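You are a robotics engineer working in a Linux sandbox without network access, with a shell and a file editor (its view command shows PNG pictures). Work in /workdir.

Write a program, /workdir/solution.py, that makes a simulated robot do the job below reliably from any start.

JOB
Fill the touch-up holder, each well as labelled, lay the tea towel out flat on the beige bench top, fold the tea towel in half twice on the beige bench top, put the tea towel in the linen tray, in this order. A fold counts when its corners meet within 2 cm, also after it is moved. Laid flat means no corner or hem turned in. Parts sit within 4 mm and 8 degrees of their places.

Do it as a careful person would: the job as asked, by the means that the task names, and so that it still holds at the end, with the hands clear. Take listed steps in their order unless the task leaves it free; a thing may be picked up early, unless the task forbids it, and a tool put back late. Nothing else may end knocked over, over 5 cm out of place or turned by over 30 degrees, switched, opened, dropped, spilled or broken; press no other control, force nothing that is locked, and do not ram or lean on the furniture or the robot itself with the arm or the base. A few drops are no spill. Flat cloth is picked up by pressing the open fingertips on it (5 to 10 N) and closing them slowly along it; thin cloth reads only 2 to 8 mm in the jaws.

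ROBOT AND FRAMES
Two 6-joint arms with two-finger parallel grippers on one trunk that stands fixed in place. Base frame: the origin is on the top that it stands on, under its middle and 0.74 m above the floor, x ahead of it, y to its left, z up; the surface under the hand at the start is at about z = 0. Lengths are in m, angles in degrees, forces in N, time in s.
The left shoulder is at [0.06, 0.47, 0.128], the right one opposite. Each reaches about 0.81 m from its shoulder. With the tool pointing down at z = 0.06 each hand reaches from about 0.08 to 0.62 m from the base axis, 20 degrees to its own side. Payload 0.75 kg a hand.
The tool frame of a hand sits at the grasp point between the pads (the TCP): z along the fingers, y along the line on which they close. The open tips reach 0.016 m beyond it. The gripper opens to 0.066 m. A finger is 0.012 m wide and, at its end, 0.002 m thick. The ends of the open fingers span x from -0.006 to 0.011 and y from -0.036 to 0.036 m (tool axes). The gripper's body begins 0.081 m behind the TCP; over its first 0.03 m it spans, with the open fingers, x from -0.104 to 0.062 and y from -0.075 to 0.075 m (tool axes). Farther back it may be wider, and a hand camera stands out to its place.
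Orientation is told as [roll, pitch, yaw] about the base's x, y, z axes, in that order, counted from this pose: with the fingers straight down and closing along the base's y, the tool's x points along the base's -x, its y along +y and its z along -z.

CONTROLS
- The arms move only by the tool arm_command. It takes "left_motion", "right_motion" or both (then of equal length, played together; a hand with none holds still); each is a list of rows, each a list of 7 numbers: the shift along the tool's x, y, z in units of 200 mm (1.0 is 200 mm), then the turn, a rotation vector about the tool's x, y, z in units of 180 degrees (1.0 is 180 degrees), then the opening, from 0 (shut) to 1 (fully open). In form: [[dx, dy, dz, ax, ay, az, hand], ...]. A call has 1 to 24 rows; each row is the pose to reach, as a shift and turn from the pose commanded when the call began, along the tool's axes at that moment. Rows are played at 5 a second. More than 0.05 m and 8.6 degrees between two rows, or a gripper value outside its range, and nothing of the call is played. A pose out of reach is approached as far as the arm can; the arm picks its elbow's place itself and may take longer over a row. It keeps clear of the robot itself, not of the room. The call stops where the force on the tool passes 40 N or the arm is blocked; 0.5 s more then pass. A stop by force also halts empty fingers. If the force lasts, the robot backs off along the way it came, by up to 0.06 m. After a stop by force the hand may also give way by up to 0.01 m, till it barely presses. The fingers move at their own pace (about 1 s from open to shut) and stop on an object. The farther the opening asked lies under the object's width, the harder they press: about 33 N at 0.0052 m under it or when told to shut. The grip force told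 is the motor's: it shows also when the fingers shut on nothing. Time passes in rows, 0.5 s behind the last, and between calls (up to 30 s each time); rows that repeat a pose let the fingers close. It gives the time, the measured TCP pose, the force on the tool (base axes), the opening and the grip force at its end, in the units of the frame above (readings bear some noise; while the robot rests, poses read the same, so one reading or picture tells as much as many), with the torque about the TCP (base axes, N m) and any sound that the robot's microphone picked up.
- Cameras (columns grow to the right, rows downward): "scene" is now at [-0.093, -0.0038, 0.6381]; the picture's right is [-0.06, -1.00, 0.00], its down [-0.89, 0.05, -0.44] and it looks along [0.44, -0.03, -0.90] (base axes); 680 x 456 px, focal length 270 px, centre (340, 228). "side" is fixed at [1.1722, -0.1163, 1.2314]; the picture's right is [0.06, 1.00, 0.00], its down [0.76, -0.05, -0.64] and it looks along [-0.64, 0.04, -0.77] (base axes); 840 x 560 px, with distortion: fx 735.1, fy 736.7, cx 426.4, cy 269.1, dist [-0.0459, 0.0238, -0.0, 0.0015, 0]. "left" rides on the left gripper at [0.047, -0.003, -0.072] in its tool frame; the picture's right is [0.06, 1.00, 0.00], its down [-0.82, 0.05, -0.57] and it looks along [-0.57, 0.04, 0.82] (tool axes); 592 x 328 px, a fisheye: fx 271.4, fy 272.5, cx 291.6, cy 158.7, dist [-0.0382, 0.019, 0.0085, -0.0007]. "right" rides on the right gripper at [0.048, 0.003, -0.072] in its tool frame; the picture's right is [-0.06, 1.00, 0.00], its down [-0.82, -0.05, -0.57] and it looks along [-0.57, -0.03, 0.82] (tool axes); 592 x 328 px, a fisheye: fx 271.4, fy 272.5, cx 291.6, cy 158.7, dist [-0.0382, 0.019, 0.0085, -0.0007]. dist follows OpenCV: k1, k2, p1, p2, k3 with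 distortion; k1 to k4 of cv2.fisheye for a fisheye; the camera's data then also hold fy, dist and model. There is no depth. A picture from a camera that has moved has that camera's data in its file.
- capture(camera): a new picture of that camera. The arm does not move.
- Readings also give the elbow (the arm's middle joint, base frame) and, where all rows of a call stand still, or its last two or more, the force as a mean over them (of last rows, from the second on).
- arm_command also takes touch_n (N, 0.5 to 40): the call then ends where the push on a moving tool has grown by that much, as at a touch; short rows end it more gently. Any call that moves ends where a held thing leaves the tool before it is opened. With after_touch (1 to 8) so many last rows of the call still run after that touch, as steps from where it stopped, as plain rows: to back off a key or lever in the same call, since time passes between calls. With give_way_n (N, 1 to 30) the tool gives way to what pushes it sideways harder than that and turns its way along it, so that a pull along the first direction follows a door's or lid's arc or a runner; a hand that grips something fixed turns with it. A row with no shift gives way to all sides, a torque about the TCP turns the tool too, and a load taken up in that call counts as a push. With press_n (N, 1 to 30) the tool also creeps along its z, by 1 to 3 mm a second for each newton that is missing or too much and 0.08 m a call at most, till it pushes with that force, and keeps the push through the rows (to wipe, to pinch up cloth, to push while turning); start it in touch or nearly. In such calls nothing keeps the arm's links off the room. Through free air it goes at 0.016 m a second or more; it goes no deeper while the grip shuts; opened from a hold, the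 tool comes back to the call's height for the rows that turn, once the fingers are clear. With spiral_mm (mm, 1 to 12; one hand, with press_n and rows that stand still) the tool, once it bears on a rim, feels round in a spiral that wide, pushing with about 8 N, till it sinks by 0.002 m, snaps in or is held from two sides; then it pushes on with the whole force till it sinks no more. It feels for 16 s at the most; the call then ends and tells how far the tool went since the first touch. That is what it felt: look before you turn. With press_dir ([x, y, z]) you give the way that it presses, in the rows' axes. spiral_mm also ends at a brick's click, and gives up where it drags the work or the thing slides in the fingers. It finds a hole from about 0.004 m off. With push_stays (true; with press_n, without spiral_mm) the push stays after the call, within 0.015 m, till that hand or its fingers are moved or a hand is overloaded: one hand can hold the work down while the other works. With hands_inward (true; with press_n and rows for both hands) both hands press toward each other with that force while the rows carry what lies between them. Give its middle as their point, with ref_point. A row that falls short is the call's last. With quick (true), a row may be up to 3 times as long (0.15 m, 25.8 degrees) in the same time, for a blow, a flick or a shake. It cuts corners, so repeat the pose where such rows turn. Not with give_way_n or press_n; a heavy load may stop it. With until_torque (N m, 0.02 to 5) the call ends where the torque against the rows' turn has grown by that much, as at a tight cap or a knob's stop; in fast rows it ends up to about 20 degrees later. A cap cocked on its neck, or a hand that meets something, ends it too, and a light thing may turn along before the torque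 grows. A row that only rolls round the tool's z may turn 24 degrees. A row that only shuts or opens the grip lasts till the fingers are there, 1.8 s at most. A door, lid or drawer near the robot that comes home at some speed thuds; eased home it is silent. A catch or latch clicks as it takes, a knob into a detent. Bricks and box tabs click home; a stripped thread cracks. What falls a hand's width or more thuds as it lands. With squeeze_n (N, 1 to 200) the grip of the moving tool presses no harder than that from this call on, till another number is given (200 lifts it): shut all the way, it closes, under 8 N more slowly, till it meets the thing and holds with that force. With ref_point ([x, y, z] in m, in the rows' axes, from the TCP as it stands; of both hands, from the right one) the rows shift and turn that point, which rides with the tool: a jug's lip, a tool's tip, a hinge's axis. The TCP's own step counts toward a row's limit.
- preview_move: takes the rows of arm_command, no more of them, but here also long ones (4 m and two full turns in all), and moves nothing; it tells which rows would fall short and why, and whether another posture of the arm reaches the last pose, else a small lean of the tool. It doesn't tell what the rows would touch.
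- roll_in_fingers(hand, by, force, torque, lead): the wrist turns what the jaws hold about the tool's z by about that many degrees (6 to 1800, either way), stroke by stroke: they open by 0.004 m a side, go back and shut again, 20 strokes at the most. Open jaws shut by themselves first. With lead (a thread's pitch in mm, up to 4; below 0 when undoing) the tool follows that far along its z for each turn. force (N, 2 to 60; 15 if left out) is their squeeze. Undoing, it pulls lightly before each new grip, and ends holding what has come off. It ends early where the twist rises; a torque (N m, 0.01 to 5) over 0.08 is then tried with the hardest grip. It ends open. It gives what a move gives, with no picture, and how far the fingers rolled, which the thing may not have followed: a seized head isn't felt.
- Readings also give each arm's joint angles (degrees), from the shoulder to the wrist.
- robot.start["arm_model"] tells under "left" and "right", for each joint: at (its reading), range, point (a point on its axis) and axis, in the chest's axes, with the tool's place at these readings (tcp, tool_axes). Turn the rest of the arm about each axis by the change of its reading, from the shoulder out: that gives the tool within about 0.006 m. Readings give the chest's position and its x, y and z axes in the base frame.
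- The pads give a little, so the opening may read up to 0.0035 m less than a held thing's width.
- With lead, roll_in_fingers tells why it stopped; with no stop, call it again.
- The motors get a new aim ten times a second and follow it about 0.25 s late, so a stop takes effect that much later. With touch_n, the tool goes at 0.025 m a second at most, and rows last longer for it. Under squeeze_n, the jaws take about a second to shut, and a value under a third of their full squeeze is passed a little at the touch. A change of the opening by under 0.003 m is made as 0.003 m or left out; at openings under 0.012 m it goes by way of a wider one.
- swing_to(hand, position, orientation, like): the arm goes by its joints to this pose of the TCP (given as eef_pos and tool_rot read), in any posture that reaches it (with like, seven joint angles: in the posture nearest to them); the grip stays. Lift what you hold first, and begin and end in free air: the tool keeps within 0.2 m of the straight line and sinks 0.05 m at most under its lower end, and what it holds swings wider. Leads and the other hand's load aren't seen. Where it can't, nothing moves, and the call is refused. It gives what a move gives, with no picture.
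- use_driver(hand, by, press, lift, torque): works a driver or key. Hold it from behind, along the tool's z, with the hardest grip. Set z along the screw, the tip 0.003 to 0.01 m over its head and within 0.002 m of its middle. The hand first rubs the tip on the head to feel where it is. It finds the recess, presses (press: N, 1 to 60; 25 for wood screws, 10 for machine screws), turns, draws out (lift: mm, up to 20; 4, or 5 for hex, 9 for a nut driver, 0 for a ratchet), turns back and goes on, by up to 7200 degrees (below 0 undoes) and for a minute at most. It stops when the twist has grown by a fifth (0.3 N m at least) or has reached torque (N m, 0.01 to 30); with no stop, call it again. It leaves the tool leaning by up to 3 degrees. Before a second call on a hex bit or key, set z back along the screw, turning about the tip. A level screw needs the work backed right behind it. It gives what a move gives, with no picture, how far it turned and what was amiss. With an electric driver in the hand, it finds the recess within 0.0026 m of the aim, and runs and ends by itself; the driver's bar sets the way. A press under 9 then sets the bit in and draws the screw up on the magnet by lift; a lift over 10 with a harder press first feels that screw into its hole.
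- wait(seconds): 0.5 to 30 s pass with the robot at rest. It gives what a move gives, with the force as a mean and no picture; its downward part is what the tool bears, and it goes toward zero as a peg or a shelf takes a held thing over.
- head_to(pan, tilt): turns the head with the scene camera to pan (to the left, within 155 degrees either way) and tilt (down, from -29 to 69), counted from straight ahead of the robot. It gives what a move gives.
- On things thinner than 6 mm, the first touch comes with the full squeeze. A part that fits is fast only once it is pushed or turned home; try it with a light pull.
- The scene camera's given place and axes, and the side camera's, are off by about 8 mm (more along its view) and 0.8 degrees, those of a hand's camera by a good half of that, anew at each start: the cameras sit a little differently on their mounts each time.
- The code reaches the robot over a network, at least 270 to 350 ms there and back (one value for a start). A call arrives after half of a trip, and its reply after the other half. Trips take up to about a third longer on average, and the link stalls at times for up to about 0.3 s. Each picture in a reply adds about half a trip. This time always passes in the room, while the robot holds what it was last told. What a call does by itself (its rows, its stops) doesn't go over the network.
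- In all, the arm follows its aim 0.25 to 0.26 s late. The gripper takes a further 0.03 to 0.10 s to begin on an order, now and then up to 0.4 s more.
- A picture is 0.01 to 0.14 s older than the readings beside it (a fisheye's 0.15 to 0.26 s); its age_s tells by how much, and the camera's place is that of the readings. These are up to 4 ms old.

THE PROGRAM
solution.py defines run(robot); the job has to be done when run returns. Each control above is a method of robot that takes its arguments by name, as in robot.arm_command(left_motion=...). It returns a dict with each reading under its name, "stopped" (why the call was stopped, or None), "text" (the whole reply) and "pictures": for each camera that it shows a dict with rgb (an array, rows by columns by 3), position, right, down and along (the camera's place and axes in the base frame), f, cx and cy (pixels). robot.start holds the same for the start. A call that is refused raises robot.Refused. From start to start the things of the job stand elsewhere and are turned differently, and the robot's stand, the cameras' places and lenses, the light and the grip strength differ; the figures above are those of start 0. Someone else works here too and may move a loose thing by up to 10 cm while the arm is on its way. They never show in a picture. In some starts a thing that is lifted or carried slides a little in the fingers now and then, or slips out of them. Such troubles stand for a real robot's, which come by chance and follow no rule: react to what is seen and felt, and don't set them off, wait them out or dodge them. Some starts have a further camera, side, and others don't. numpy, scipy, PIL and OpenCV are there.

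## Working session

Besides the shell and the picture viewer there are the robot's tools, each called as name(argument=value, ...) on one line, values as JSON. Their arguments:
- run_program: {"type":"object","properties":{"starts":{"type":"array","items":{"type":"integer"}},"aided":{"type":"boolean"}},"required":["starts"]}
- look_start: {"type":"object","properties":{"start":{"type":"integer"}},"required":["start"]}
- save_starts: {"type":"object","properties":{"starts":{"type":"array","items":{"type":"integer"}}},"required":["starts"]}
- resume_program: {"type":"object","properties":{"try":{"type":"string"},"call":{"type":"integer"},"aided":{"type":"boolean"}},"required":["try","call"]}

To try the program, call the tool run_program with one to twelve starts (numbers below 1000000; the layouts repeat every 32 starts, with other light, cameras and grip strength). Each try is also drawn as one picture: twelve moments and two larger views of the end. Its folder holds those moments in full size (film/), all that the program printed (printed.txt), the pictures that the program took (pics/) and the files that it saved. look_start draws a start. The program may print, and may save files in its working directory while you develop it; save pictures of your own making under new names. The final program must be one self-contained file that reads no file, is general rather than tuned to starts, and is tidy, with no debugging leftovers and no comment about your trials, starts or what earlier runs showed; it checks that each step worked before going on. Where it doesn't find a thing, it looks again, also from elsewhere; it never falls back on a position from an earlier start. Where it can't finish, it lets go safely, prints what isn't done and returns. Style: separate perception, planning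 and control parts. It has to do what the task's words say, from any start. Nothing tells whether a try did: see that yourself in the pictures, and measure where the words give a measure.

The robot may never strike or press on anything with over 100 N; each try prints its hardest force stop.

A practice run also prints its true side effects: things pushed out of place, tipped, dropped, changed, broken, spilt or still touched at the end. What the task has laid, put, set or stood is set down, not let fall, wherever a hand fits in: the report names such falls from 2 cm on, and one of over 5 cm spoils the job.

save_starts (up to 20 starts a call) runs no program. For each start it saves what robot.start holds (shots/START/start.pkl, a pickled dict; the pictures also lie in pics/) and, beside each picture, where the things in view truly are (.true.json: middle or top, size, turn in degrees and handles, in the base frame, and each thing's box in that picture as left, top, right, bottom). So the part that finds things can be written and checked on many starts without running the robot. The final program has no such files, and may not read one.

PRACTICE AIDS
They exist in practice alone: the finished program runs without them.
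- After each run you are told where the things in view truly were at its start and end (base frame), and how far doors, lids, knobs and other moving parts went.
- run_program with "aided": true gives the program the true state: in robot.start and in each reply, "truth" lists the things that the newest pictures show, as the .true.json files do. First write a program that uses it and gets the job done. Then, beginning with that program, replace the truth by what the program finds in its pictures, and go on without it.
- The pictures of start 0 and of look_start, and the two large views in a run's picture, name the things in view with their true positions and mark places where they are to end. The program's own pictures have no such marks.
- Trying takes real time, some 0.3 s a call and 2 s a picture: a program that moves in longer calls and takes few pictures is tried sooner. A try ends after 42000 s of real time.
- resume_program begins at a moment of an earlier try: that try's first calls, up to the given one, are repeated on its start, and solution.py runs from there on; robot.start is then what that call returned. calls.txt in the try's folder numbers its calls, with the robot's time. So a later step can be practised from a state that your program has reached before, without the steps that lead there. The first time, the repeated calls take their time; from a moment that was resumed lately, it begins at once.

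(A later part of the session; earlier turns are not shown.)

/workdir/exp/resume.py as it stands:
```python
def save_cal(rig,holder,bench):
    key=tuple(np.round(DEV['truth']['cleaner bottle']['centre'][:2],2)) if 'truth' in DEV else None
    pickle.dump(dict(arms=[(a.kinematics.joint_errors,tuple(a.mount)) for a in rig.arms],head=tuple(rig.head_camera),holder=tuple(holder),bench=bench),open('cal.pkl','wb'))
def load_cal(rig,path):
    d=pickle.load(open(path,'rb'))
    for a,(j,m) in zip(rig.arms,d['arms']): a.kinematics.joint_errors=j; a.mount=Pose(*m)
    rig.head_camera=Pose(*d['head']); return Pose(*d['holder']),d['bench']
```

```bash
cd /workdir && cat exp/tw.py exp/tw2.py
```

```text
exec(open('/workdir/exp/resume.py').read())
def begin(robot,cal):
    rig=Rig(robot); holder,bench=load_cal(rig,cal); save_cal(rig,holder,bench)
    for a in rig.arms: a.told_gap=FULL_GAP if a.gap>0.02 else 0.0
    rig.overview()
    return rig,holder,bench
def corners(): return np.array(DEV['truth']['tea towel']['own_corners'])
def snap(rig,name,cams=('side',)):
    ims=[]
    for c in cams:
        im=rig.capture(c).rgb
        ims.append(im[60:500,130:680] if c=='side' else im)
    H=max(i.shape[0] for i in ims)
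    show(name, np.hstack([np.pad(i,((0,H-i.shape[0]),(0,0),(0,0))) for i in ims]))
    t=DEV['truth'].get('tea towel'); c=corners()
    log(name,t['own_corners'],'open',t['lies_open'],'top',t['top_z'],'sides',length(c-np.roll(c,-1,0)).round(3),'diag',length(c[:2]-c[2:]).round(3))
    return c
def state(*arms):
    for a in arms: log('   ',a.side,'pos',a.pose.p,'err',((a.read.p-a.command.p)*1000).round(),'F',a.force,'gap',a.gap)
def cloth_mask(view):
    blue,_=blue_tint(view.colour)
    core=(blue>0.04)&(view.blocked==0)
    return core,blue>-0.075
def cloth_chart(view,centre,reach,cell=0.002,z=0.003):
    ch=Chart.around(centre,reach,cell); col,seen=ch.draw(view,view.colour,z)
    blue,_=blue_tint(col); core=(blue>0.04)&seen
    near=ndimage.distance_transform_edt(~core)*cell<0.008
    m=ndimage.binary_fill_holes(ndimage.binary_opening((blue>-0.075)&near&seen))
    return ch,col,m
def inward(view,c,z=0.003):
    ch,col,m=cloth_chart(view,c,0.05,z=z); P=ch.places[m&(length(ch.places-c[:2])<0.04)]
    return unit(P.mean(0)-c[:2])
def tip_pose(a,tip,closing=None,least=0,lean_to=None):
    """fingertips' middle at tip; closing = heading of the line on which the fingers close"""
    K=a.kinematics; az=K.azimuth(tip)
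    best=None
    for lean in np.radians(np.arange(least,80,2.5)):
        for dy in np.radians([0,10,-10,20,-20,30,-30,45,-45,60,-60,90]):
            if dy and lean<np.radians(10)+abs(dy)/2: continue
            yaw=az if closing is None else az+wrap(closing-np.pi/2-az+dy,np.pi)
            R=pointing_down(yaw,lean); pose=Pose(np.array(tip)-R@FINGERTIP,R)
            if K.margin(pose)>0.06: return pose
    raise Trouble('out of reach %s'%tip)
def tip(a): return placed(a.pose,FINGERTIP)
def pinch(rig,goals,gap=0.035,press=6,rows=8):
    """goals: arm -> pose with the tips at the bench"""
    rig.travel({a:[raised(a.aim,max(a.aim.p[2],0.17))]+arc(a.kinematics,raised(a.aim,max(a.aim.p[2],0.17)),raised(g,0.15)) for a,g in goals.items()},gap=gap)
    for a in goals: rig.regain_command(a)
    rig.travel({a:[raised(g,0.06)] for a,g in goals.items()},speed=0.12)
    for a,g in goals.items():
        rig.home_in(a,raised(g,g.p[2]-0.012),touch_n=4); state(a)
        rig.grip([a],0.0,rows=rows,press_n=press,press_dir=(-UP@a.command.R).tolist()); state(a)
def carry(rig,tips,speed=0.15,**kw):
    """tips: arm -> list of tip points; the hands keep their yaw and lean as needed"""
    routes={}
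    for a,pts in tips.items():
        routes[a]=[]; closing=heading(a.aim.R[:,1])
        for p in pts: routes[a].append(air_pose(a,p,closing))
    return rig.travel(routes,speed=speed,**kw)
def air_pose(a,p,closing=None):
    K=a.kinematics; az=K.azimuth(p); yaw=heading(a.aim.R[:,1])-np.pi/2 if closing is None else closing-np.pi/2
    yaw=az+wrap(yaw-az)
    for lean in np.radians(np.arange(0,100,2.5)):
        R=pointing_down(yaw,lean,az); pose=Pose(np.array(p)-R@FINGERTIP,R)
        if K.margin(pose)>0.06: return pose
    raise Trouble('out of reach %s'%p)
def corner_in(ch,m,near,outward,reach=0.08):
    P=ch.places[m]; P=P[length(P-near[:2])<reach]
    for _ in range(4):
        s=P@outward; t=P[s>s.max()-0.001].mean(0); Q=P[length(P-t)<0.035]; d=unit(Q.mean(0)-t); outward=-d
        P=P[length(P-t)<0.05]
    return t,d,np.degrees(len(Q)*ch.cell**2/(0.035**2/2))
def cross(rig,goals,z=0.17,**kw):
    def route(a,g):
        s=raised(a.aim,max(a.aim.p[2],z)); return [s]+arc(a.kinematics,s,raised(g,max(z,g.p[2])))+[g]
    rig.travel({a:route(a,g) for a,g in goals.items()},**kw)
    for a in goals: rig.regain_command(a)
def take_corner(rig,a,t,d,inset=0.022,closing=np.pi/2,gap=0.035,name='corner',side=0.0):
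    g=tip_pose(a,at(t+inset*d,0.0),heading(d)+closing)
    cross(rig,{a:Pose(g.p-0.11*g.R[:,2]*0+0.11*UP,g.R)},gap=FULL_GAP,rest=1)
    v=rig.look(a); ch,col,m=cloth_chart(v,t,0.09,0.001); t2,d2,ang=corner_in(ch,m,t,-d,0.05)
    dump(name,view_state(v))
    im=np.clip(col,0,255).astype(np.uint8).copy(); im[m^ndimage.binary_erosion(m)]=(255,0,0)
    P=lambda p:tuple(int(x) for x in ((p-ch.low)/ch.cell)[::-1]); cv2.line(im,P(t2),P(t2+inset*d2),(0,255,0),1); show(name,cv2.resize(im[::-1,::-1],None,fx=2,fy=2))
    c=corners(); i=length(c[:,:2]-t2).argmin(); log('corner',t,'->',t2,'d',d2,'angle %.0f'%ang,'truth',i,((c[i]-at(t2,0))*1000).round())
    for k in range(3):
        g=tip_pose(a,at(t2+(inset+0.01*k)*d2,0.0),heading(d2)+closing)
        if length(turn_between(g.R,a.aim.R))>1.2: cross(rig,{a:raised(g,0.12)})
        rig.move(a,raised(g,g.p[2]+0.07),raised(g,g.p[2]+0.03),speed=0.12,gap=gap)
        rig.home_in(a,raised(g,g.p[2]-0.012),touch_n=5)
        rig.grip([a],0.0,rows=8,press_n=6,press_dir=(-UP@a.command.R).tolist()); state(a)
        rig.shift(a,0.03*UP,speed=0.1)
        if a.gap>0.0008: break
    rig.regain_command(a)
    return a.pose.R.T@at(d2,0)
def shake(rig,arms,v,n=4,**kw):
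    tr={a:[Pose(a.command.p+s*np.array(v),a.command.R) for s in [1,-1]*n+[0]] for a in arms}
    rig.play(tr,{a:[a.told_gap]*(2*n+1) for a in arms},**kw)
def fly(rig,a,*pts,speed=0.2,**kw):
    """to tip points with the fingers closing across the arm"""
    route=[]; last=a.aim
    for p in pts:
        route.append(air_pose(a,p,a.kinematics.azimuth(p)+np.pi/2))
    return rig.move(a,*(arc(a.kinematics,a.aim,route[0])+route[1:]),speed=speed,**kw)
def head_tip(rig,near,outward,name):
    v=rig.overview(); ch,col,m=cloth_chart(v,near,0.25); dump(name,view_state(v))
    m=largest_patch(m&(length(ch.places-near)<0.2)); return corner_in(ch,m,near,outward,0.2)[:2]
exec(open('/workdir/exp/tw.py').read())
def tool_at(tip,R): return Pose(np.asarray(tip,float)-R@FINGERTIP,R)
def bench_pose(a,spot,ridge,z=0.0,prefer=0.0,slack=60):
    """both tips on the bench, the ridge between them along this heading"""
    K=a.kinematics; best=None
    for dev in np.radians(np.arange(-slack,slack+1,10)):
        for flip in (0,np.pi):
            for lean in np.radians(np.arange(-45,46,5)):
                yaw=ridge+dev+flip; R=pointing_down(yaw,lean); g=tool_at(at(spot,z),R)
                cost=2*abs(dev)+abs(lean*(1 if flip==0 else -1)-prefer)+0.1*abs(wrap(yaw-K.azimuth(spot)))
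                if best and cost>=best[0]: continue
                if abs(wrap(yaw-K.azimuth(spot)))<2.6 and min(K.margin(g),K.margin(raised(g,g.p[2]+0.10)))>0.10: best=(cost,g,dev,lean,flip)
    if best is None: raise Trouble('no pinch at %s'%spot)
    log('   pinch plan',a.side,spot,'dev/lean/flip',np.degrees(best[2:]).round()); return best[1]
def air(a,p,yaw,least=0.0,toward=None):
    K=a.kinematics; az=K.azimuth(p) if toward is None else toward
    for lean in np.arange(least,1.9,0.02):
        g=tool_at(p,pointing_down(yaw,lean,az))
        if K.margin(g)>0.13: return g
    raise Trouble('out of reach %s'%p)
def yaw_of(R):
    z=R[:,2]; ax=np.cross(z,-UP); n=length(ax)
    Q=turn(ax/max(n,1e-9)*np.arctan2(n,-z[2]))@R
    return heading(-Q[:,0])
def path(a,pts,yaws=None,n=4,**kw):
    """poses along tip points; yaw relative to the arm's azimuth never passes the roll limit"""
    K=a.kinematics; p0=placed(a.aim,FINGERTIP); y0=yaw_of(a.aim.R); out=[]
    r0=wrap(y0-K.azimuth(p0))
    for i,p in enumerate(pts):
        p=np.array(p,float); y1=y0 if yaws is None or yaws[i] is None else yaws[i]
        r1=np.clip(wrap(y1-K.azimuth(p)),-2.7,2.7)
        for t in np.linspace(0,1,n+1)[1:]:
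            q=p0+t*(p-p0); out.append(air(a,q,K.azimuth(q)+r0+t*(r1-r0),**kw))
        p0,y0,r0=p,y1,r1
    return out
def go(rig,moves,speed=0.18,**kw):
    """moves: arm -> (points, ridge headings or None)"""
    routes={}
    for a,(pts,ridges) in moves.items():
        if ridges is not None and np.ndim(ridges)==0: ridges=[ridges]*len(pts)
        routes[a]=path(a,pts,None if ridges is None else [None if r is None else r+a.flip for r in ridges])
    return rig.travel(routes,speed=speed,**kw)
def pinch2(rig,a,spot,ridge,gap=FULL_GAP,press=7,rows=12,z=0.0,lift=0.03,**kw):
    g=bench_pose(a,spot,ridge,z,**kw); a.flip=0.0 if abs(wrap(yaw_of(g.R)-ridge))<np.pi/2 else np.pi
    s=raised(a.aim,max(a.aim.p[2],0.12))
    rig.travel({a:[s]+arc(a.kinematics,s,raised(g,0.115))+[raised(g,0.05)]},gap=gap); rig.regain_command(a)
    rig.home_in(a,raised(g,g.p[2]-0.012),touch_n=5); z0=a.pose.p[2]
    rig.grip([a],gap,rows=3,press_n=press,press_dir=(-UP@a.command.R).tolist()); z1=a.pose.p[2]
    rig.grip([a],0.0,rows=rows,press_n=press,press_dir=(-UP@a.command.R).tolist()); z2=a.pose.p[2]; g2=a.gap
    if lift: rig.shift(a,lift*UP,speed=0.1,rest=2); rig.regain_command(a)
    c=corners(); i=length(c-tip(a)).argmin()
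    log('   pinched',a.side,'tipz',(np.array([z0,z1,z2])-g.p[2]+z)*1000,'gap',g2,a.gap,'off',((tip(a)[:2]-spot[:2])*1000).round(),'corner',i,'in hand',((c[i]-tip(a))@a.pose.R*1000).round())
    return a.gap>0.0008
def stretch(rig,x,y,z,halves,ridges,limit=14,cams=None):
    L,R=rig.arms; F0=None
    for half in halves:
        go(rig,{L:([[x,y+half,z]],ridges[0]),R:([[x,y-half,z]],ridges[1])},speed=0.2 if F0 is None else 0.05,rest=2)
        F=R.force[1]-L.force[1]
        if F0 is None: F0=F
        log('   half %.3f dist %.3f'%(half,length(tip(L)-tip(R))),'F',L.force,R.force,'err',((L.read.p-L.command.p)*1000).round(),((R.read.p-R.command.p)*1000).round(),L.gap,R.gap)
        if cams: snap(rig,'half%.0f'%(half*1000),cams)
        if F-F0>limit: break
    return half
def close_on(rig,a,press,rows):
    while True:
        left=max(1,int(np.ceil(rows*a.gap/FULL_GAP)))
        if not rig.grip([a],0.0,rows=left,press_n=press,press_dir=(-UP@a.command.R).tolist()): return
def pinch2(rig,a,spot,ridge,gap=FULL_GAP,press=7,rows=12,z=0.0,lift=0.03,high=0.115,**kw):
    g=bench_pose(a,spot,ridge,z,**kw); a.flip=0.0 if abs(wrap(yaw_of(g.R)-ridge))<np.pi/2 else np.pi
    s=raised(a.aim,max(a.aim.p[2],high))
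    rig.travel({a:[s]+arc(a.kinematics,s,raised(g,high))+[raised(g,g.p[2]+0.03)]},gap=gap); rig.regain_command(a)
    rig.home_in(a,raised(g,g.p[2]-0.012),touch_n=5); z0=a.pose.p[2]
    close_on(rig,a,press,rows); z2=a.pose.p[2]; g2=a.gap
    if lift: rig.shift(a,lift*UP,speed=0.1,rest=2); rig.regain_command(a)
    c=corners(); i=length(c-tip(a)).argmin()
    log('   pinched',a.side,'tipz',((np.array([z0,z2])-g.p[2]+z)*1000).round(1),'gap',g2,a.gap,'off',((tip(a)[:2]-spot[:2])*1000).round(),'corner',i,'in hand',((c[i]-tip(a))@a.pose.R*1000).round())
    return a.gap>0.0008
def pull_taut(rig,force=4):
    L,R=rig.arms
    for k in range(6):
        a=rig.arms[k%2]; b=rig.other(a); u=unit((tip(a)-tip(b))*[1,1,0]); p=tip(a); t=DEV['t']
        rig.grip([a],0.0,rows=10,press_n=force,press_dir=(u@a.command.R).tolist())
        moved=(tip(a)-p)@u
        log('   pull',a.side,'moved %.3f dist %.3f dt %.1f'%(moved,length(tip(L)-tip(R)),DEV['t']-t),'F',L.force,R.force,'z',tip(L)[2].round(3),tip(R)[2].round(3),L.gap,R.gap,[(k,v) for k,v in DEV['reply'].items() if 'press' in k or 'went' in k])
        if moved<0.012: break
    for a in rig.arms: rig.regain_command(a)
    return length(tip(L)-tip(R))/2
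def release(rig,arms,gap=0.04,up=0.08):
    rig.grip(arms,gap,rows=4)
    rig.travel({a:[raised(a.aim,a.aim.p[2]+up)] for a in arms},speed=0.12)
def truth_corner(rig,i):
    c=corners()[i]; v=rig.overview(); return c[:2],inward(v,c)
def lay(rig,y,half,ridges,x0=0.44,x1=0.16,z0=0.31,z1=0.02,speed=0.12):
    L,R=rig.arms
    return go(rig,{a:([[x0,y+s*half,z0],[x0-0.3*(x0-x1),y+s*half,z0-0.33*(z0-z1)],[x1,y+s*half,z1]],r) for a,s,r in ((L,1,ridges[0]),(R,-1,ridges[1]))},speed=speed)
def truth_corner(rig,i):
    v=rig.overview(); c=corners()[i]; ch,col,m=cloth_chart(v,c,0.09)
    P=ch.places[m&(length(ch.places-c[:2])<0.06)]; d=unit(P.mean(0)-c[:2])
    return c[:2],corner_in(ch,m,c,-d,0.05)[1]
def take(rig,a,i,tries=((0.03,0.045),(0.04,0.06),(0.05,0.066))):
    t,d=truth_corner(rig,i)
    for inset,gap in tries:
        if pinch2(rig,a,t+inset*d,heading(d),gap=gap,high=0.10): return True
        rig.capture('side'); t=corners()[i,:2]
    snap(rig,'missed'); raise Trouble('missed')
def pull_taut(rig,step=0.005,most=0.56,extra=3,verbose=True):
    L,R=rig.arms; last=length(tip(L)-tip(R)); slow=0; k=0
    while last<most:
        u=unit((tip(L)-tip(R))*[1,1,0])
        rig.travel({a:[Pose(a.aim.p+s*step*u,a.aim.R)] for a,s in ((L,1),(R,-1))},speed=0.03,rest=1)
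        d=length(tip(L)-tip(R)); k+=1
        lag=(L.command.p-L.read.p)@u-(R.command.p-R.read.p)@u
        if verbose: log('   pull dist %.4f grew %.1f lag %.1f'%(d,(d-last)*1000,lag*1000),'F',L.force@u,R.force@u,L.gap,R.gap)
        if min(L.gap,R.gap)<0.0006: snap(rig,'lost'); raise Trouble('lost')
        slow=slow+1 if k>2 and d-last<step else 0; last=d
        if slow>=extra or (R.force-L.force)@u>34: break
    return last/2
def pull_taut(rig,step=0.005,most=0.56,extra=0.004,verbose=False):
    L,R=rig.arms; lags=[]; ds=[]
    while length(tip(L)-tip(R))<most:
        u=unit((tip(L)-tip(R))*[1,1,0])
        rig.travel({a:[Pose(a.aim.p+s*step*u,a.aim.R)] for a,s in ((L,1),(R,-1))},speed=0.03,rest=1)
        ds.append(length(tip(L)-tip(R))); lags.append((L.command.p-L.read.p)@u-(R.command.p-R.read.p)@u)
        if min(L.gap,R.gap)<0.0006: log(np.round(ds,3),np.round(lags,4)*1000); snap(rig,'lost'); raise Trouble('lost')
        if len(lags)>2 and lags[-1]-min(lags[1:])>extra+0.001: break
    log('   pull',np.round(ds,3),np.round(lags,4)*1000)
    return ds[-1]/2
def pinch3(rig,a,centre,u,gap,anchor=0.0,press=6,speed=0.025,high=0.10,z=0.0,hop=False,**kw):
    """closing along u; the finger on the +u side stays still where anchor is 1"""
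    ridge=heading(u)+np.pi/2; g=bench_pose(a,centre,ridge,z,slack=0,**kw); a.flip=0.0 if abs(wrap(yaw_of(g.R)-ridge))<np.pi/2 else np.pi
    s=raised(a.aim,max(a.aim.p[2],high))
    rig.travel({a:[s]+arc(a.kinematics,s,raised(g,high))+[raised(g,g.p[2]+0.035)]},gap=gap); rig.regain_command(a)
    rig.home_in(a,raised(g,g.p[2]+0.014),speed=0.05)
    rig.home_in(a,raised(g,g.p[2]-0.012),touch_n=5); p0=tip(a)
    for _ in range(4):
        n=max(1,int(np.ceil(a.gap/(speed*0.2)))); sh=np.arange(1,n+1)/n
        tr=[Pose(a.command.p+at(u,0)*anchor*a.gap/2*k,a.command.R) for k in sh]
        if not rig.play({a:tr},{a:a.gap*(1-sh)},press_n=press,press_dir=(-UP@a.command.R).tolist()): break
    p1=tip(a); g2=a.gap
    rig.shift(a,0.035*UP,speed=0.1,rest=2); rig.regain_command(a); rig.capture('side')
    c=corners(); i=length(c-tip(a)).argmin(); e=c[i]-tip(a)
    log('   pinched',a.side,'down at',((p0-at(centre,0))*1000).round(),'slid',((p1-p0)[:2]@u*1000).round(),'gap',g2,a.gap,'corner',i,'u,ridge,z',(np.array([e[:2]@u,e[:2]@left_of(u),e[2]])*1000).round())
    return p1
def crop(rig,name,p,r=45):
    v=rig.capture('side'); u,w=v.project(at(p,0.01)).round().astype(int)
    show(name,cv2.resize(v.rgb[w-r:w+r,u-r:u+r],None,fx=3,fy=3,interpolation=cv2.INTER_CUBIC))
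def pinchB(rig,a,i,s=0.04,out=0.004,lift=True,**kw):
    rig.capture('side'); c=corners()[:,:2]; t=c[i]; d=unit(unit(c[(i+1)%4]-t)+unit(c[i-1]-t))
    for k in range(3):
        gap=s+out+0.008*k; p=pinch3(rig,a,t+(gap/2-out)*d,d,gap,1.0,**kw)
        if a.gap>0.001: return p
        t=corners()[i,:2]
    raise Trouble('missed')
def keep(a,pts,yaws=None,tilts=None):
    """tip points; yaw changes and tilts about base y relative to the present orientation"""
    R0=a.aim.R; out=[]
    for k,p in enumerate(pts):
        R=about_y(0 if tilts is None else tilts[k])@about_z(0 if yaws is None else yaws[k])@R0
        az=a.kinematics.azimuth(p); ax=np.array([np.sin(az),-np.cos(az),0])
        for lean in np.arange(0,1.5,0.02):
            g=tool_at(p,turn(ax*lean)@R)
            if a.kinematics.margin(g)>0.1: break
        else: raise Trouble('reach %s %s'%(a.side,p))
        out.append(g)
    return out
def settle(rig,goals):
    """brings the tips themselves to these points"""
    rig.travel({a:[Pose(a.aim.p+g-tip(a),a.aim.R)] for a,g in goals.items()},speed=0.05,rest=1)
def set_down(rig,a,p,d,gap=0.055,slide=0.02,press=4,inward=0.0):
    """p: where the tips go; d: toward the body of the cloth"""
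    d=at(d,0)
    settle(rig,{a:at(p,0.016)})
    rig.home_in(a,tool_at(at(p,-0.010)+inward*d*2,a.pose.R),touch_n=5)
    n=8; k=np.arange(1,n+1)/n; dn=(-UP@a.command.R).tolist()
    tr=[a.command]*n+[Pose(a.command.p-slide*d*t,a.command.R) for t in k]
    rig.play({a:tr},{a:np.r_[0.006+(gap-0.006)*k,[gap]*n]},press_n=press,press_dir=dn)
    rig.shift(a,0.06*UP,speed=0.1); rig.regain_command(a)
def rect():
    c=corners()[:,:2]; best=None
    for hand in (1,-1):
        M=np.array([[0,0],[0.295,0],[0.295,0.435*hand],[0,0.435*hand]])
        for use in itertools.combinations(range(4),3):
            use=list(use); A=M[use]-M[use].mean(0); B=c[use]-c[use].mean(0)
            th=np.arctan2((left_of(A)*B).sum(),(A*B).sum()); Q=(M-M[use].mean(0))@about_z(th)[:2,:2].T+c[use].mean(0); e=length(Q-c)[use].sum()
            if best is None or e<best[0]: best=(e,Q)
    return best[1]
def pinchT(rig,a,t,d,s=0.04,out=0.004,**kw):
    for k in range(3):
        gap=min(s+out+0.008*k,FULL_GAP); p=pinch3(rig,a,t+(gap/2-out)*d,d,gap,1.0,**kw)
        if a.gap>0.001: return p
    raise Trouble('missed')
def bis(c,i): return unit(unit(c[(i+1)%4]-c[i])+unit(c[i-1]-c[i]))[:2]
def report(rig,name):
    rig.capture('side'); t=DEV['truth']['tea towel']; log(name,'off rect',((corners()-at(rect(),0))*1000).round().tolist(),'open',t['lies_open'],'top',t['top_z'])
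def take_kind(rig,a,i,kind):
    for k in range(3):
        rig.capture('side'); c=rect(); d=bis(c,i); t=c[i]
        if length(corners()[i,:2]-t)<0.015: t=corners()[i,:2]
        if kind=='A': p=pinch3(rig,a,t+(0.036+0.005*k)*d,left_of(d),0.056+0.005*k,0.0,high=0.125)
        if kind=='B': p=pinch3(rig,a,t+(0.020+0.004*k)*d,d,0.046+0.008*k,1.0,high=0.125)
        if kind=='D': p=pinch3(rig,a,t+(0.038+0.004*k)*d,d,0.05+0.008*k,1.0,high=0.125)
        if a.gap>0.001: return p,d
    raise Trouble('missed')
def lay_cycle(rig,pair,kind,y=-0.02,inward=0.0):
    L,R=rig.arms; far=corners()[pair[0],0]>0.3
    (pl,dl),(pr,dr)=take_kind(rig,L,pair[0],kind),take_kind(rig,R,pair[1],kind); half=length((pl-pr)[:2])/2
    x0,s=(0.135,1) if far else (0.435,-1); both=((L,1),(R,-1)); hang=0.295-abs(dl[0])*{'A':0.036,'B':0.044,'D':0.062}[kind]
    P=lambda q,xz:[[x0+s*x,y+q*half,z] for x,z in xz]
    rig.travel({a:keep(a,P(q,[(0.21,0.08),(0.15,0.17),(0.06,0.28),(0,0.33)])) for a,q in both},speed=0.15,rest=4)
    rig.travel({a:keep(a,P(q,[(0,hang+0.02),(0.09,hang-0.06),(0.19,hang-0.16),(hang-0.01,0.04),(hang+0.015,0.03)])) for a,q in both},speed=0.1,rest=1)
    for a,d in ((L,dl),(R,dr)): set_down(rig,a,tip(a)[:2],d,slide=0.012,inward=inward,gap=0.06)
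    rig.travel({a:[raised(a.aim,0.16)] for a in rig.arms}); report(rig,'LAID '+kind); snap(rig,'laid'+kind)
def middle_fold(rig,x1):
    L,R=rig.arms; rig.capture('side'); c=corners()[:,:2]; P={}
    for a,i,j,k in ((L,3,2,0),(R,0,1,3)):
        P[a]=pinch3(rig,a,(c[i]+c[j])/2+0.02*unit(c[k]-c[i]),unit(c[j]-c[i]),0.06,0.0,high=0.125)
    rig.travel({a:keep(a,[P[a]+0.09*UP,P[a]+0.17*UP]) for a in P},speed=0.1,rest=4); snap(rig,'hang1')
    rig.travel({a:keep(a,[P[a]+[x,0,z] for x,z in ((-0.02,0.15),(0,0.125),(0.06,0.075),(0.12,0.025),(0.135,0.012))]) for a in P},speed=0.08,rest=1); snap(rig,'down1')
    rig.grip([L,R],0.03,rows=4); rig.travel({a:[raised(a.aim,0.16)] for a in rig.arms},speed=0.1); park(rig,L,R); snap(rig,'fold1')
def middle_fold2(rig,a,s):
    c=corners()[:,:2]; along=unit(c[3]+c[2]-c[0]-c[1]); centre=c.mean(0)-0.07*left_of(along)
    p=pinch3(rig,a,centre,along,FULL_GAP,0.0,high=0.125,press=8); u=at(along,0)*s
    rig.move(a,*keep(a,[p+0.1*UP,p+0.24*UP]),speed=0.1,rest=4); snap(rig,'hang2')
    rig.move(a,*keep(a,[p+x*u+z*UP for x,z in ((-0.08,0.23),(-0.06,0.195),(0.03,0.11),(0.12,0.03),(0.14,0.015))]),speed=0.08,rest=1); snap(rig,'down2')
    rig.grip([a],0.035,rows=4); rig.move(a,raised(a.aim,0.16),speed=0.1); park(rig,a); snap(rig,'fold2')
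def hshow(rig,a,name):
    show(name,rig.capture(a.side).rgb[20:260,172:412]); c=corners(); i=length(c-tip(a)).argmin()
    log('     ',name,'gap',a.gap,'tipz %.1f'%(tip(a)[2]*1000),'corner',i,'y,x,z',(((c[i]-tip(a))@a.pose.R)[[1,0,2]]*[1000,1000,-1000]).round())
def slow_pinch(rig,a,centre,u,gap,name,steps=4,press=6):
    ridge=heading(u)+np.pi/2; g=bench_pose(a,centre,ridge,0.0,slack=0); s=raised(a.aim,max(a.aim.p[2],0.125))
    rig.travel({a:[s]+arc(a.kinematics,s,raised(g,0.125))+[raised(g,g.p[2]+0.035)]},gap=gap); rig.regain_command(a)
    rig.home_in(a,raised(g,g.p[2]+0.014),speed=0.05)
    rig.home_in(a,raised(g,g.p[2]-0.012),touch_n=5); hshow(rig,a,name)
    for k in range(steps):
        rig.grip([a],gap*(steps-1-k)/steps,rows=3,press_n=press,press_dir=(-UP@a.command.R).tolist()); hshow(rig,a,name)
    p=tip(a); rig.shift(a,0.045*UP,speed=0.1,rest=2); rig.regain_command(a); hshow(rig,a,name+'up'); return p
def slow_release(rig,a,p,z,name):
    settle(rig,{a:at(p,z)})
    for g in (0.012,0.03): rig.grip([a],g,rows=2); hshow(rig,a,name+'open')
    rig.grip([a],0.06); rig.shift(a,0.02*UP,speed=0.1,rest=1); hshow(rig,a,name+'free')
def soft_pinch(rig,a,centre,u,gap,shut,press=6,high=0.125,step=0.005):
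    ridge=heading(u)+np.pi/2; g=bench_pose(a,centre,ridge,0.0,slack=0); a.flip=0.0 if abs(wrap(yaw_of(g.R)-ridge))<np.pi/2 else np.pi
    s=raised(a.aim,max(a.aim.p[2],high))
    rig.travel({a:[s]+arc(a.kinematics,s,raised(g,high))+[raised(g,g.p[2]+0.035)]},gap=gap); rig.regain_command(a)
    rig.home_in(a,raised(g,g.p[2]+0.014),speed=0.05)
    rig.home_in(a,raised(g,g.p[2]-0.012),touch_n=5)
    for _ in range(4):
        n=max(1,int((a.gap-shut)/step))
        if not rig.grip([a],shut,rows=n,press_n=press,press_dir=(-UP@a.command.R).tolist()): break
    p=tip(a); f=DEV['reply'][a.side+'_grip_force']; g1=a.gap
    rig.shift(a,0.04*UP,speed=0.1,rest=2); rig.regain_command(a)
    log('   soft',a.side,'asked',shut,'gap',g1,a.gap,'force',f,DEV['reply'][a.side+'_grip_force'],'at',((p-at(centre,0))*1000).round()); return p
```

```bash
cd /workdir && cat src/20_see_base.py src/30_plan.py
```

```text
# ======================================================================================
# Perception: colours, edges and the robot's own body
# ======================================================================================

BENCH_COLOUR = np.array([170.0, 150.0, 112.0], np.float32)
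POST_RADIUS = 0.035
FOOT_RADIUS = 0.11


def ring(radius, z, count=16):
    return at(radius * direction(np.arange(count) * 2 * np.pi / count), z)


def box(x, y, z):
    return np.array(list(itertools.product(x, y, z)), float)


def finger_parts(gap):
    """Convex parts of the two fingers, as points in the tool frame."""
    sections = [(0.016, -0.003, 0.010, 0.003), (-0.025, -0.016, 0.017, 0.021),
                (-0.045, -0.021, 0.024, 0.040), (-0.081, -0.026, 0.028, 0.044)]
    parts = []
    for side in (-1, 1):
        cuts = [box((x0, x1), (side * gap / 2, side * (gap / 2 + thick)), (z,)) for z, x0, x1, thick in sections]
        parts += [np.vstack(pair) for pair in zip(cuts, cuts[1:])]
    return parts


def hand_parts():
    """Convex parts of the hand behind the fingers: its body, its camera and the wrist."""
    return [box((-0.104, 0.062), (-0.03, 0.03), (-0.081, -0.135)),
            box((-0.035, 0.035), (-0.078, 0.078), (-0.081, -0.135)),
            box((0.030, 0.070), (-0.022, 0.022), (-0.062, -0.10)),
            box((-0.04, 0.04), (-0.04, 0.04), (-0.135, -0.23))]


def arm_parts(kinematics, joints, gap):
    """Convex parts of an arm from its shoulder outward, in the base frame."""
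    elbow, wrist, tool = kinematics.links(joints)
    ball = np.vstack([ring(1.0, 0.0, 8), ring(0.7, 0.7, 8), ring(0.7, -0.7, 8), [UP, -UP]])
    links = [np.vstack([kinematics.shoulder + 0.05 * ball, elbow + 0.055 * ball]),
             np.vstack([elbow + 0.05 * ball, wrist + 0.045 * ball])]
    return links + [placed(tool, part) for part in hand_parts() + finger_parts(gap)]


def foot_parts(kinematics):
    foot = at(kinematics.shoulder, 0.0)
    return [foot + ring(FOOT_RADIUS, 0.01), foot + np.vstack([ring(0.075, 0.0), ring(0.07, 0.16)])]


def block(view, parts, margin=2):
    """Marks these convex bodies, grown by a margin in pixels, as hiding what lies behind."""
    mask = np.zeros_like(view.blocked)
    for part in parts:
        mask |= view.outline_of(part)
    view.blocked |= cv2.dilate(mask, np.ones((2 * margin + 1,) * 2, np.uint8))


def bench_colour_in(view):
    """The bench top's colour in this picture, or None where too little of it shows."""
    rows, cols = np.mgrid[:view.rgb.shape[0]:4, :view.rgb.shape[1]:4]
    spot = view.on_level(np.stack([cols, rows], -1), 0.0)
    colour = view.rgb[rows, cols].astype(np.float32)
    r, g, b = np.moveaxis(colour, -1, 0)
    on_bench = (spot[..., 0] > -0.03) & (spot[..., 0] < 0.55) & (np.abs(spot[..., 1] + 0.05) < 0.55)
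    beige = (g > 0.8 * r) & (g < 1.02 * r) & (b > 0.5 * r) & (b < 0.9 * g) & (r > 70)
    good = on_bench & beige & (view.blocked[rows, cols] == 0)
    if good.sum() < 150:
        return None
    lit = colour[good][r[good] >= np.percentile(r[good], 30)]
    return np.median(lit, axis=0)


def balance(view, bench):
    """Gives the view its colours as they would be if the bench had its standard colour."""
    view.colour = cv2.GaussianBlur(view.rgb.astype(np.float32), (0, 0), 0.6) * (BENCH_COLOUR / bench)


def chromaticity(colour):
    colour = np.asarray(colour, np.float32) + 4.0
    return colour / colour.sum(axis=-1, keepdims=True)


def likeness(colours, colour, hue_tolerance, darkest=0.55, brightest=1.35):
    """From 0 to 1, how well pixels fit a colour under more or less light."""
    hue = length(chromaticity(colours) - chromaticity(colour)) / hue_tolerance
    light = np.log((colours.sum(axis=-1) + 1) / np.sum(colour))
    off = (light - np.clip(light, np.log(darkest), np.log(brightest))) / 0.12
    return np.exp(-0.5 * (hue ** 2 + off ** 2) ** 2).astype(np.float32)


class Chart:
    """A grid on a level plane, onto which pictures are drawn as seen from straight above."""

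    def __init__(self, low, high, cell):
        self.low, self.cell = np.asarray(low, float)[:2], cell
        self.shape = tuple(np.round((np.asarray(high)[:2] - self.low) / cell).astype(int) + 1)
        self.places = self.low + cell * np.stack(np.indices(self.shape), axis=-1)

    @classmethod
    def around(cls, centre, reach, cell):
        reach = cell * np.ceil(reach / cell)
        return cls(np.asarray(centre)[:2] - reach, np.asarray(centre)[:2] + reach, cell)

    def draw(self, view, image, z):
        """The image on this grid at height z, and where the view sees the grid."""
        uv = view.project(at(self.places, z))
        return view.sample(image, uv), view.sees(uv)

    def read(self, grid, xy, order=1):
        index = np.moveaxis((np.asarray(xy)[..., :2] - self.low) / self.cell, -1, 0)
        flat = ndimage.map_coordinates(grid.astype(np.float32), index.reshape(2, -1), order=order)
        return flat.reshape(index.shape[1:])


def blue_tint(colours):
    """How blue pixels are, and how far that blue tends from cyan (0) to violet (1)."""
    r, g, b = np.moveaxis(chromaticity(colours), -1, 0)
    return b - r, (b - g) / np.maximum(b - r, 0.02)


def largest_patch(mask):
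    labels, count = ndimage.label(mask)
    if count == 0:
        return np.zeros(mask.shape, bool)
    return labels == np.bincount(labels[labels > 0]).argmax()


def find_bench(view):
    """The bench top's far edge (x) and its left edge (y), from the head camera."""
    def edge(low, high, axis):
        chart = Chart(low, high, 0.004)
        steps = []
        for slant in np.radians(np.arange(-3, 3.1, 0.5)):
            middle = chart.places.mean(axis=(0, 1))
            uv = view.project(at(middle + (chart.places - middle) @ about_z(slant)[:2, :2], 0.0))
            colours, seen = np.moveaxis(view.sample(view.colour, uv), axis, 0), np.moveaxis(view.sees(uv), axis, 0)
            beige = likeness(colours[:-4], BENCH_COLOUR, 0.03, 0.55, 1.6) * seen[:-4] * seen[4:]
            step = np.minimum(length(colours[4:] - colours[:-4]), 18.0)
            steps.append((step * beige).mean(axis=1))
        steps = ndimage.uniform_filter1d(np.max(steps, axis=0), 3)
        peaks = (steps == ndimage.maximum_filter1d(steps, 9)) & (steps > 0.75 * steps.max())
        return low[axis] + chart.cell * (peaks.argmax() + 2)

    far = edge((0.40, -0.55), (0.80, 0.55), 0)
    return np.array([far, edge((far - 0.35, 0.48), (far - 0.02, 0.85), 1)])


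def find_edges(view, image, uv, normals, reach):
    """Along each normal, the place within reach (pixels) where the image rises most, and that rise."""
    steps = np.linspace(-1, 1, 33) * (np.broadcast_to(reach, len(uv))[:, None] + 1.5)
    lines = uv[:, None] + steps[..., None] * normals[:, None]
    across = left_of(normals)[:, None]

    def strip(shift):
        return sum(view.sample(image, lines + shift * normals[:, None] + k * across) for k in (-1, 0, 1)) / 3

    rise = strip(1.0) - strip(-1.0)
    if rise.ndim == 3:
        rise = length(rise)
    best = rise[:, 1:-1].argmax(axis=1) + 1
    rows = np.arange(len(uv))
    before, peak, after = rise[rows, best - 1], rise[rows, best], rise[rows, best + 1]
    fraction = np.clip(0.5 * (before - after) / np.minimum(before - 2 * peak + after, -1e-6), -1, 1)
    found = lines[rows, best] + (fraction * (steps[:, 1] - steps[:, 0]))[:, None] * normals
    usable = view.sees(found - 2 * normals) & view.sees(found + 2 * normals) & (peak >= np.maximum(before, after))
    return found, np.where(usable, peak, 0.0)


def fit_edges(view, image, model, spread, reaches, least_rise):
    """Fits a model's edges to a picture.

    model(x) gives pixel positions and the unit normals along which the image rises; spread is how far
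    each parameter is expected to be from zero. Returns x and, for each edge point, whether it fits.
    """
    spread = np.asarray(spread, float)
    x = np.zeros(len(spread))
    for reach in reaches:
        uv, normals = model(x)
        found, rise = find_edges(view, image, uv, normals, reach)
        weight = np.clip(rise / least_rise - 1, 0, 1)
        slopes = np.stack([((model(x + 0.01 * step)[0] - uv) * normals).sum(1) / 0.01
                           for step in np.diag(spread)], axis=1)
        miss = ((found - uv) * normals).sum(1)
        move, scale = np.zeros(len(x)), max(0.5, 0.3 * reach)
        for _ in range(8):
            w = 0.3 * weight / (scale ** 2 + (miss - slopes @ move) ** 2)
            move = np.linalg.solve(slopes.T @ (slopes * w[:, None]) + np.eye(len(x)),
                                   slopes.T @ (w * miss) - x / spread)
        x = x + move * spread
    return x, (weight > 0) & (np.abs(miss - slopes @ move) < 1.2)


def fingertip_edges(gap):
    """Points on the fingertips' outlines in the tool frame, and for each a point just further on."""
    points, onward = [], []
    for side in (-1, 1):
        def corner(x, thick, z):
            return np.array([x, side * (gap / 2 + thick), z])
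        for a, b, count in ((corner(0.009, 0, 0.016), corner(-0.001, 0, 0.016), 6),
                            (corner(0.015, 0.0147, -0.015), corner(0.009, 0.0009, 0.016), 14),
                            (corner(-0.001, 0, 0.016), corner(-0.0147, 0.0034, -0.025), 14)):
            line = a + np.linspace(0.15, 0.85, count)[:, None] * (b - a)
            points.append(line)
            onward.append(line - side * 0.001 * unit(b - a))
    return np.vstack(points), np.vstack(onward)


def find_camera_mount(view, given_mount, gap):
    """A hand camera's true pose in the tool frame, from where the open fingertips show; None if they do not."""
    points, onward = fingertip_edges(gap)
    shade = np.log(cv2.GaussianBlur(view.rgb.astype(np.float32).mean(axis=2), (0, 0), 0.8) + 10)

    def edges(error):
        mount = nudged(given_mount, error)
        uv, ahead = (view.pixels((p - mount.p) @ mount.R) for p in (points, onward))
        return uv, -left_of(unit(ahead - uv))

    shifts = box(*[np.arange(-0.014, 0.0141, 0.001)] * 3)
    uv = view.pixels((points - given_mount.p - shifts[:, None]) @ given_mount.R)
    normals = edges(np.zeros(6))[1]
    rise = view.sample(shade, uv + 3 * normals) - view.sample(shade, uv - 3 * normals)
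    rough = np.append(shifts[np.clip(rise, -0.5, 0.5).mean(axis=1).argmax()], np.zeros(3))
    light = np.exp(shade)
    fine, fits = fit_edges(view, light, lambda x: edges(rough + x), [0.004] * 3 + [0.003] * 3, (4, 3, 2), 6.0)
    return nudged(given_mount, rough + fine) if fits.mean() > 0.6 else None


# ======================================================================================
# Planning: where to look from, and how to take and set the containers
# ======================================================================================

SAFE_HEIGHT = 0.17
CAMERA_PLACE = np.array([0.0475, 0.0, -0.072])
CLEAR_SIGHT = unit([-0.35, 0.0, 0.94])


def parking_pose(kinematics):
    return Pose(np.array([0.31, kinematics.shoulder[1] * 1.03, 0.25]), pointing_down(0.0))


def looking_at(point, R, distance):
    """The tool pose from which the hand camera sees a point ahead of the fingertips."""
    return Pose(point - R @ (CAMERA_PLACE + distance * CLEAR_SIGHT), R)


def calibration_poses(kinematics, point, count):
    """Tool poses in varied postures from which a point is seen from above, as near as the arm can get."""
    def good(pose):
        sight = unit(placed(pose, CAMERA_PLACE) - point)
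        return pose.p[2] > SAFE_HEIGHT and sight[2] > 0.56 and kinematics.margin(pose) > 0.05

    toward = kinematics.azimuth(point)
    poses = []
    for yaw, lean, aside in np.radians([(0, 0, 0), (60, 0, 0), (25, 25, 70), (0, -22, 0), (-25, 25, -70), (-60, 0, 0),
                                        (0, 33, 0), (-50, 38, 0), (-85, 48, 0), (-20, 35, -20), (20, 35, 15),
                                        (50, 38, 0), (85, 48, 0), (0, 28, 0)]):
        R = pointing_down(toward + yaw, lean, toward + aside)
        poses += itertools.islice(filter(good, (looking_at(point, R, far) for far in np.arange(0.24, 0.55, 0.01))), 1)
    return poses[:count]


def arc(kinematics, start, goal, pieces=6, roll_delay=1.0):
    """Poses from start to goal along which the joints and the height change evenly; the roll may lag or lead."""
    first, last = kinematics.inverse(start), kinematics.inverse(goal)
    powers = np.array([1, 1, 1, 1, 1, roll_delay])
    return [raised(kinematics.forward(first + t ** powers * (last - first)), start.p[2] + t * (goal.p[2] - start.p[2]))
            for t in np.linspace(0, 1, pieces + 1)[1:-1]] + [goal]


def raised(pose, z):
    return Pose(at(pose.p, z), pose.R)


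def skin(corners, spacing=0.008):
    """Points on the faces of a box-like solid with these eight corners."""
    grid = corners.reshape(2, 2, 2, 3)
    shares = [np.linspace(0, 1, int(length(np.diff(grid, axis=axis)).max() / spacing) + 2) for axis in range(3)]
    mesh = box(*shares)
    mesh = mesh[((mesh == 0) | (mesh == 1)).any(axis=1)]
    u, v, w = (np.stack([1 - share, share], axis=1) for share in mesh.T)
    return np.einsum("ni,nj,nk,ijkd->nd", u, v, w, grid)


@functools.lru_cache(maxsize=64)
def hand_skin(gap):
    return np.vstack([skin(part, 0.007) for part in finger_parts(gap)] + [skin(part, 0.014) for part in hand_parts()])


class Obstacles:
    """Upright columns and the holder, which a hand has to keep clear of."""

    def __init__(self, arms, holder, containers):
        self.holder = holder
        columns = [(0.0, 0.0, POST_RADIUS + 0.008, 1.0), (0.0, 0.0, 0.06, 0.04)]
        for kinematics in arms:
            columns += [(*kinematics.shoulder[:2], *size) for size in ((FOOT_RADIUS, 0.075), (0.08, 0.11), (0.06, 0.18))]
        for kind, pose in containers.items():
            if stands(pose):
                columns += [(*pose.p[:2], radius, pose.p[2] + z + 0.002) for radius, z in profile(kind)[3::2]]
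            else:
                along = placed(pose, np.linspace(0.1, 0.9, 5)[:, None] * kind.height * UP)
                columns += [(x, y, kind.radius + 0.003, z + kind.radius) for x, y, z in along]
        self.columns = np.array(columns)

    def clearance(self, points):
        """The least distance of the points from any obstacle; below zero where they are inside one."""
        def distance(aside, above):
            return np.hypot(np.maximum(aside, 0), np.maximum(above, 0)) + np.minimum(np.maximum(aside, above), 0)

        columns = self.columns[length(self.columns[:, :2] - points[:, :2].mean(axis=0)) < 0.32]
        gaps = distance(length(points[:, None, :2] - columns[:, :2]) - columns[:, 2], points[:, 2:] - columns[:, 3])
        local = (points - self.holder.p) @ self.holder.R
        from_holder = distance((np.abs(local[:, :2]) - HOLDER_HALF).max(axis=1), local[:, 2] - HOLDER_TOP + 0.008)
        return min(gaps.min(initial=1.0), from_holder.min())


Grasp = namedtuple("Grasp", "pose gap clearance cost")
PAD_MIDDLE = np.array([0.003, 0.0, 0.0])
ENOUGH_CLEARANCE = 0.012
YAWS = np.radians(np.arange(-160, 161, 10))


def grip_height(kind):
    """As low as the well allows for a short container, and on the body for a bottle."""
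    return max(0.047, kind.height - (0.042 if kind.bottle else 0.020))


def best_hand_pose(kinematics, obstacles, options, gap):
    """Of poses with their costs, the reachable one that leaves the hand the most room for its cost."""
    points = hand_skin(gap)
    best = None
    for pose, cost in sorted(options, key=lambda option: option[1]):
        if best and cost >= best.cost:
            break
        if min(kinematics.margin(pose), kinematics.margin(raised(pose, SAFE_HEIGHT + 0.015))) > 0.03:
            clearance = min(obstacles.clearance(placed(pose, points)), 4 * placed(pose, points)[:, 2].min())
            cost += max(ENOUGH_CLEARANCE - clearance, 0.0)
            if best is None or cost < best.cost:
                best = Grasp(pose, gap, clearance, cost)
    return best


def tool_for(held, bottom, R):
    """The tool pose near orientation R that holds the container upright with its bottom at a point."""
    axis = R @ held.R[:, 2]
    upright = turn(unit(np.cross(axis, UP)) * np.arccos(np.clip(axis[2], -1, 1))) @ R
    return Pose(bottom - upright @ held.p, upright)


def plan_setting(kinematics, obstacles, kind, held, bottom):
    """How to stand a held container at a point and let go of it."""
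    azimuth = kinematics.azimuth(bottom)
    options = [(tool_for(held, bottom, pointing_down(azimuth + yaw)), 0.002 * abs(yaw)) for yaw in YAWS]
    return best_hand_pose(kinematics, obstacles, options, 2 * kind.radius + 0.009)


def plan_grasp(kinematics, obstacles, kind, container, seat):
    """How to take a standing container from above, with a lean that also suits its seat."""
    point = placed(container, grip_height(kind) * UP)
    azimuth = kinematics.azimuth(point)
    options = []
    for lean in np.radians([0, 10, -10, 20, -20]):
        poses = [Pose(point - R @ PAD_MIDDLE, R) for R in (pointing_down(azimuth + yaw, lean) for yaw in YAWS)]
        setting = plan_setting(kinematics, obstacles, kind, relative(poses[0], container), seat.p)
        if setting is not None:
            cost = 0.012 * abs(lean) + setting.cost
            options += [(pose, cost + 0.001 * abs(yaw)) for pose, yaw in zip(poses, YAWS)]
    return best_hand_pose(kinematics, obstacles, options, min(FULL_GAP, 2 * kind.radius + 0.016))


def free_spot(kinematics, obstacles):
    """A place on the bench, handy for the arm, with room round it."""
    spots = Chart((0.22, 0.14), (0.34, 0.46), 0.02).places.reshape(-1, 2)
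    room = [min(obstacles.clearance(at([spot], 0.01)), 0.09) for spot in spots]
    return at(spots[np.argmax(room - 0.1 * np.abs(length(spots - kinematics.shoulder[:2]) - 0.3))], 0.0)


def plan_righting(kinematics, obstacles, kind, container):
    """How to take a lying container: leaning, so that it can be stood up, or else from straight above."""
    point = placed(container, min(grip_height(kind), kind.height - 0.016) * UP)
    toward_bottom, spot = heading(-container.R[:, 2]), free_spot(kinematics, obstacles)
    gap = min(FULL_GAP, 2 * kind.radius + 0.016)
    options = []
    for lean, flip in itertools.product(np.radians([0, 30, 40, 50]), (0.0, np.pi)):
        R = pointing_down(toward_bottom + flip, lean, toward_bottom)
        pose = Pose(point - R @ PAD_MIDDLE, R)
        lowest = placed(pose, hand_skin(gap))[:, 2].min() - (point[2] - kind.radius)
        pose = raised(pose, pose.p[2] + max(0.004 - lowest, 0.0))
        setting = plan_setting(kinematics, obstacles, kind, relative(pose, container), spot)
        if lean == 0:
            options.append((pose, 0.015))
        elif setting is not None and setting.clearance > 0.008 and pose.p[2] < point[2] + 0.01:
            options.append((pose, setting.cost))
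    return best_hand_pose(kinematics, obstacles, options, gap)


def plan_setting_aside(kinematics, obstacles, kind, held):
    """How to leave a held container on the bench: standing, or else lying with its cap toward the arm."""
    spot = free_spot(kinematics, obstacles)
    if abs(held.R[2, 2]) > 0.3:
        return plan_setting(kinematics, obstacles, kind, held, spot)
    lying = lying_pose(kind, at(spot, kind.radius), kinematics.azimuth(spot) + np.pi)
    tool = compose(lying, relative(held, flat_pose((0.0, 0.0))))
    rolls = (turn(lying.R[:, 2] * angle) for angle in np.radians(np.arange(0, 360, 5)))
    tool = min((Pose(lying.p + R @ (tool.p - lying.p), R @ tool.R) for R in rolls), key=lambda pose: pose.R[2, 2])
    return best_hand_pose(kinematics, obstacles, [(tool, 0.0)], 2 * kind.radius + 0.012)


def plan_crossing(kinematics, obstacles, points, start, goal):
    """A route up from start and across to above goal, as low as the points of the hand and its load allow."""
    def route_at(z, roll_delay):
        top = raised(start, max(z, start.p[2]))
        return [top] + arc(kinematics, top, raised(goal, z), 24, roll_delay)

    def room(route):
        return min(0.022, *(obstacles.clearance(placed(pose, points)) for pose in route))

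    highest = max(0.22, goal.p[2])
    roll_delay = max((1.0, 4.0, 0.25), key=lambda delay: room(route_at(highest, delay)))
    best = room(route_at(highest, roll_delay))
    routes = (route_at(z, roll_delay) for z in np.append(np.arange(goal.p[2], highest, 0.01), highest))
    return next(route for route in routes if room(route) > best - 0.002)[::2]
```

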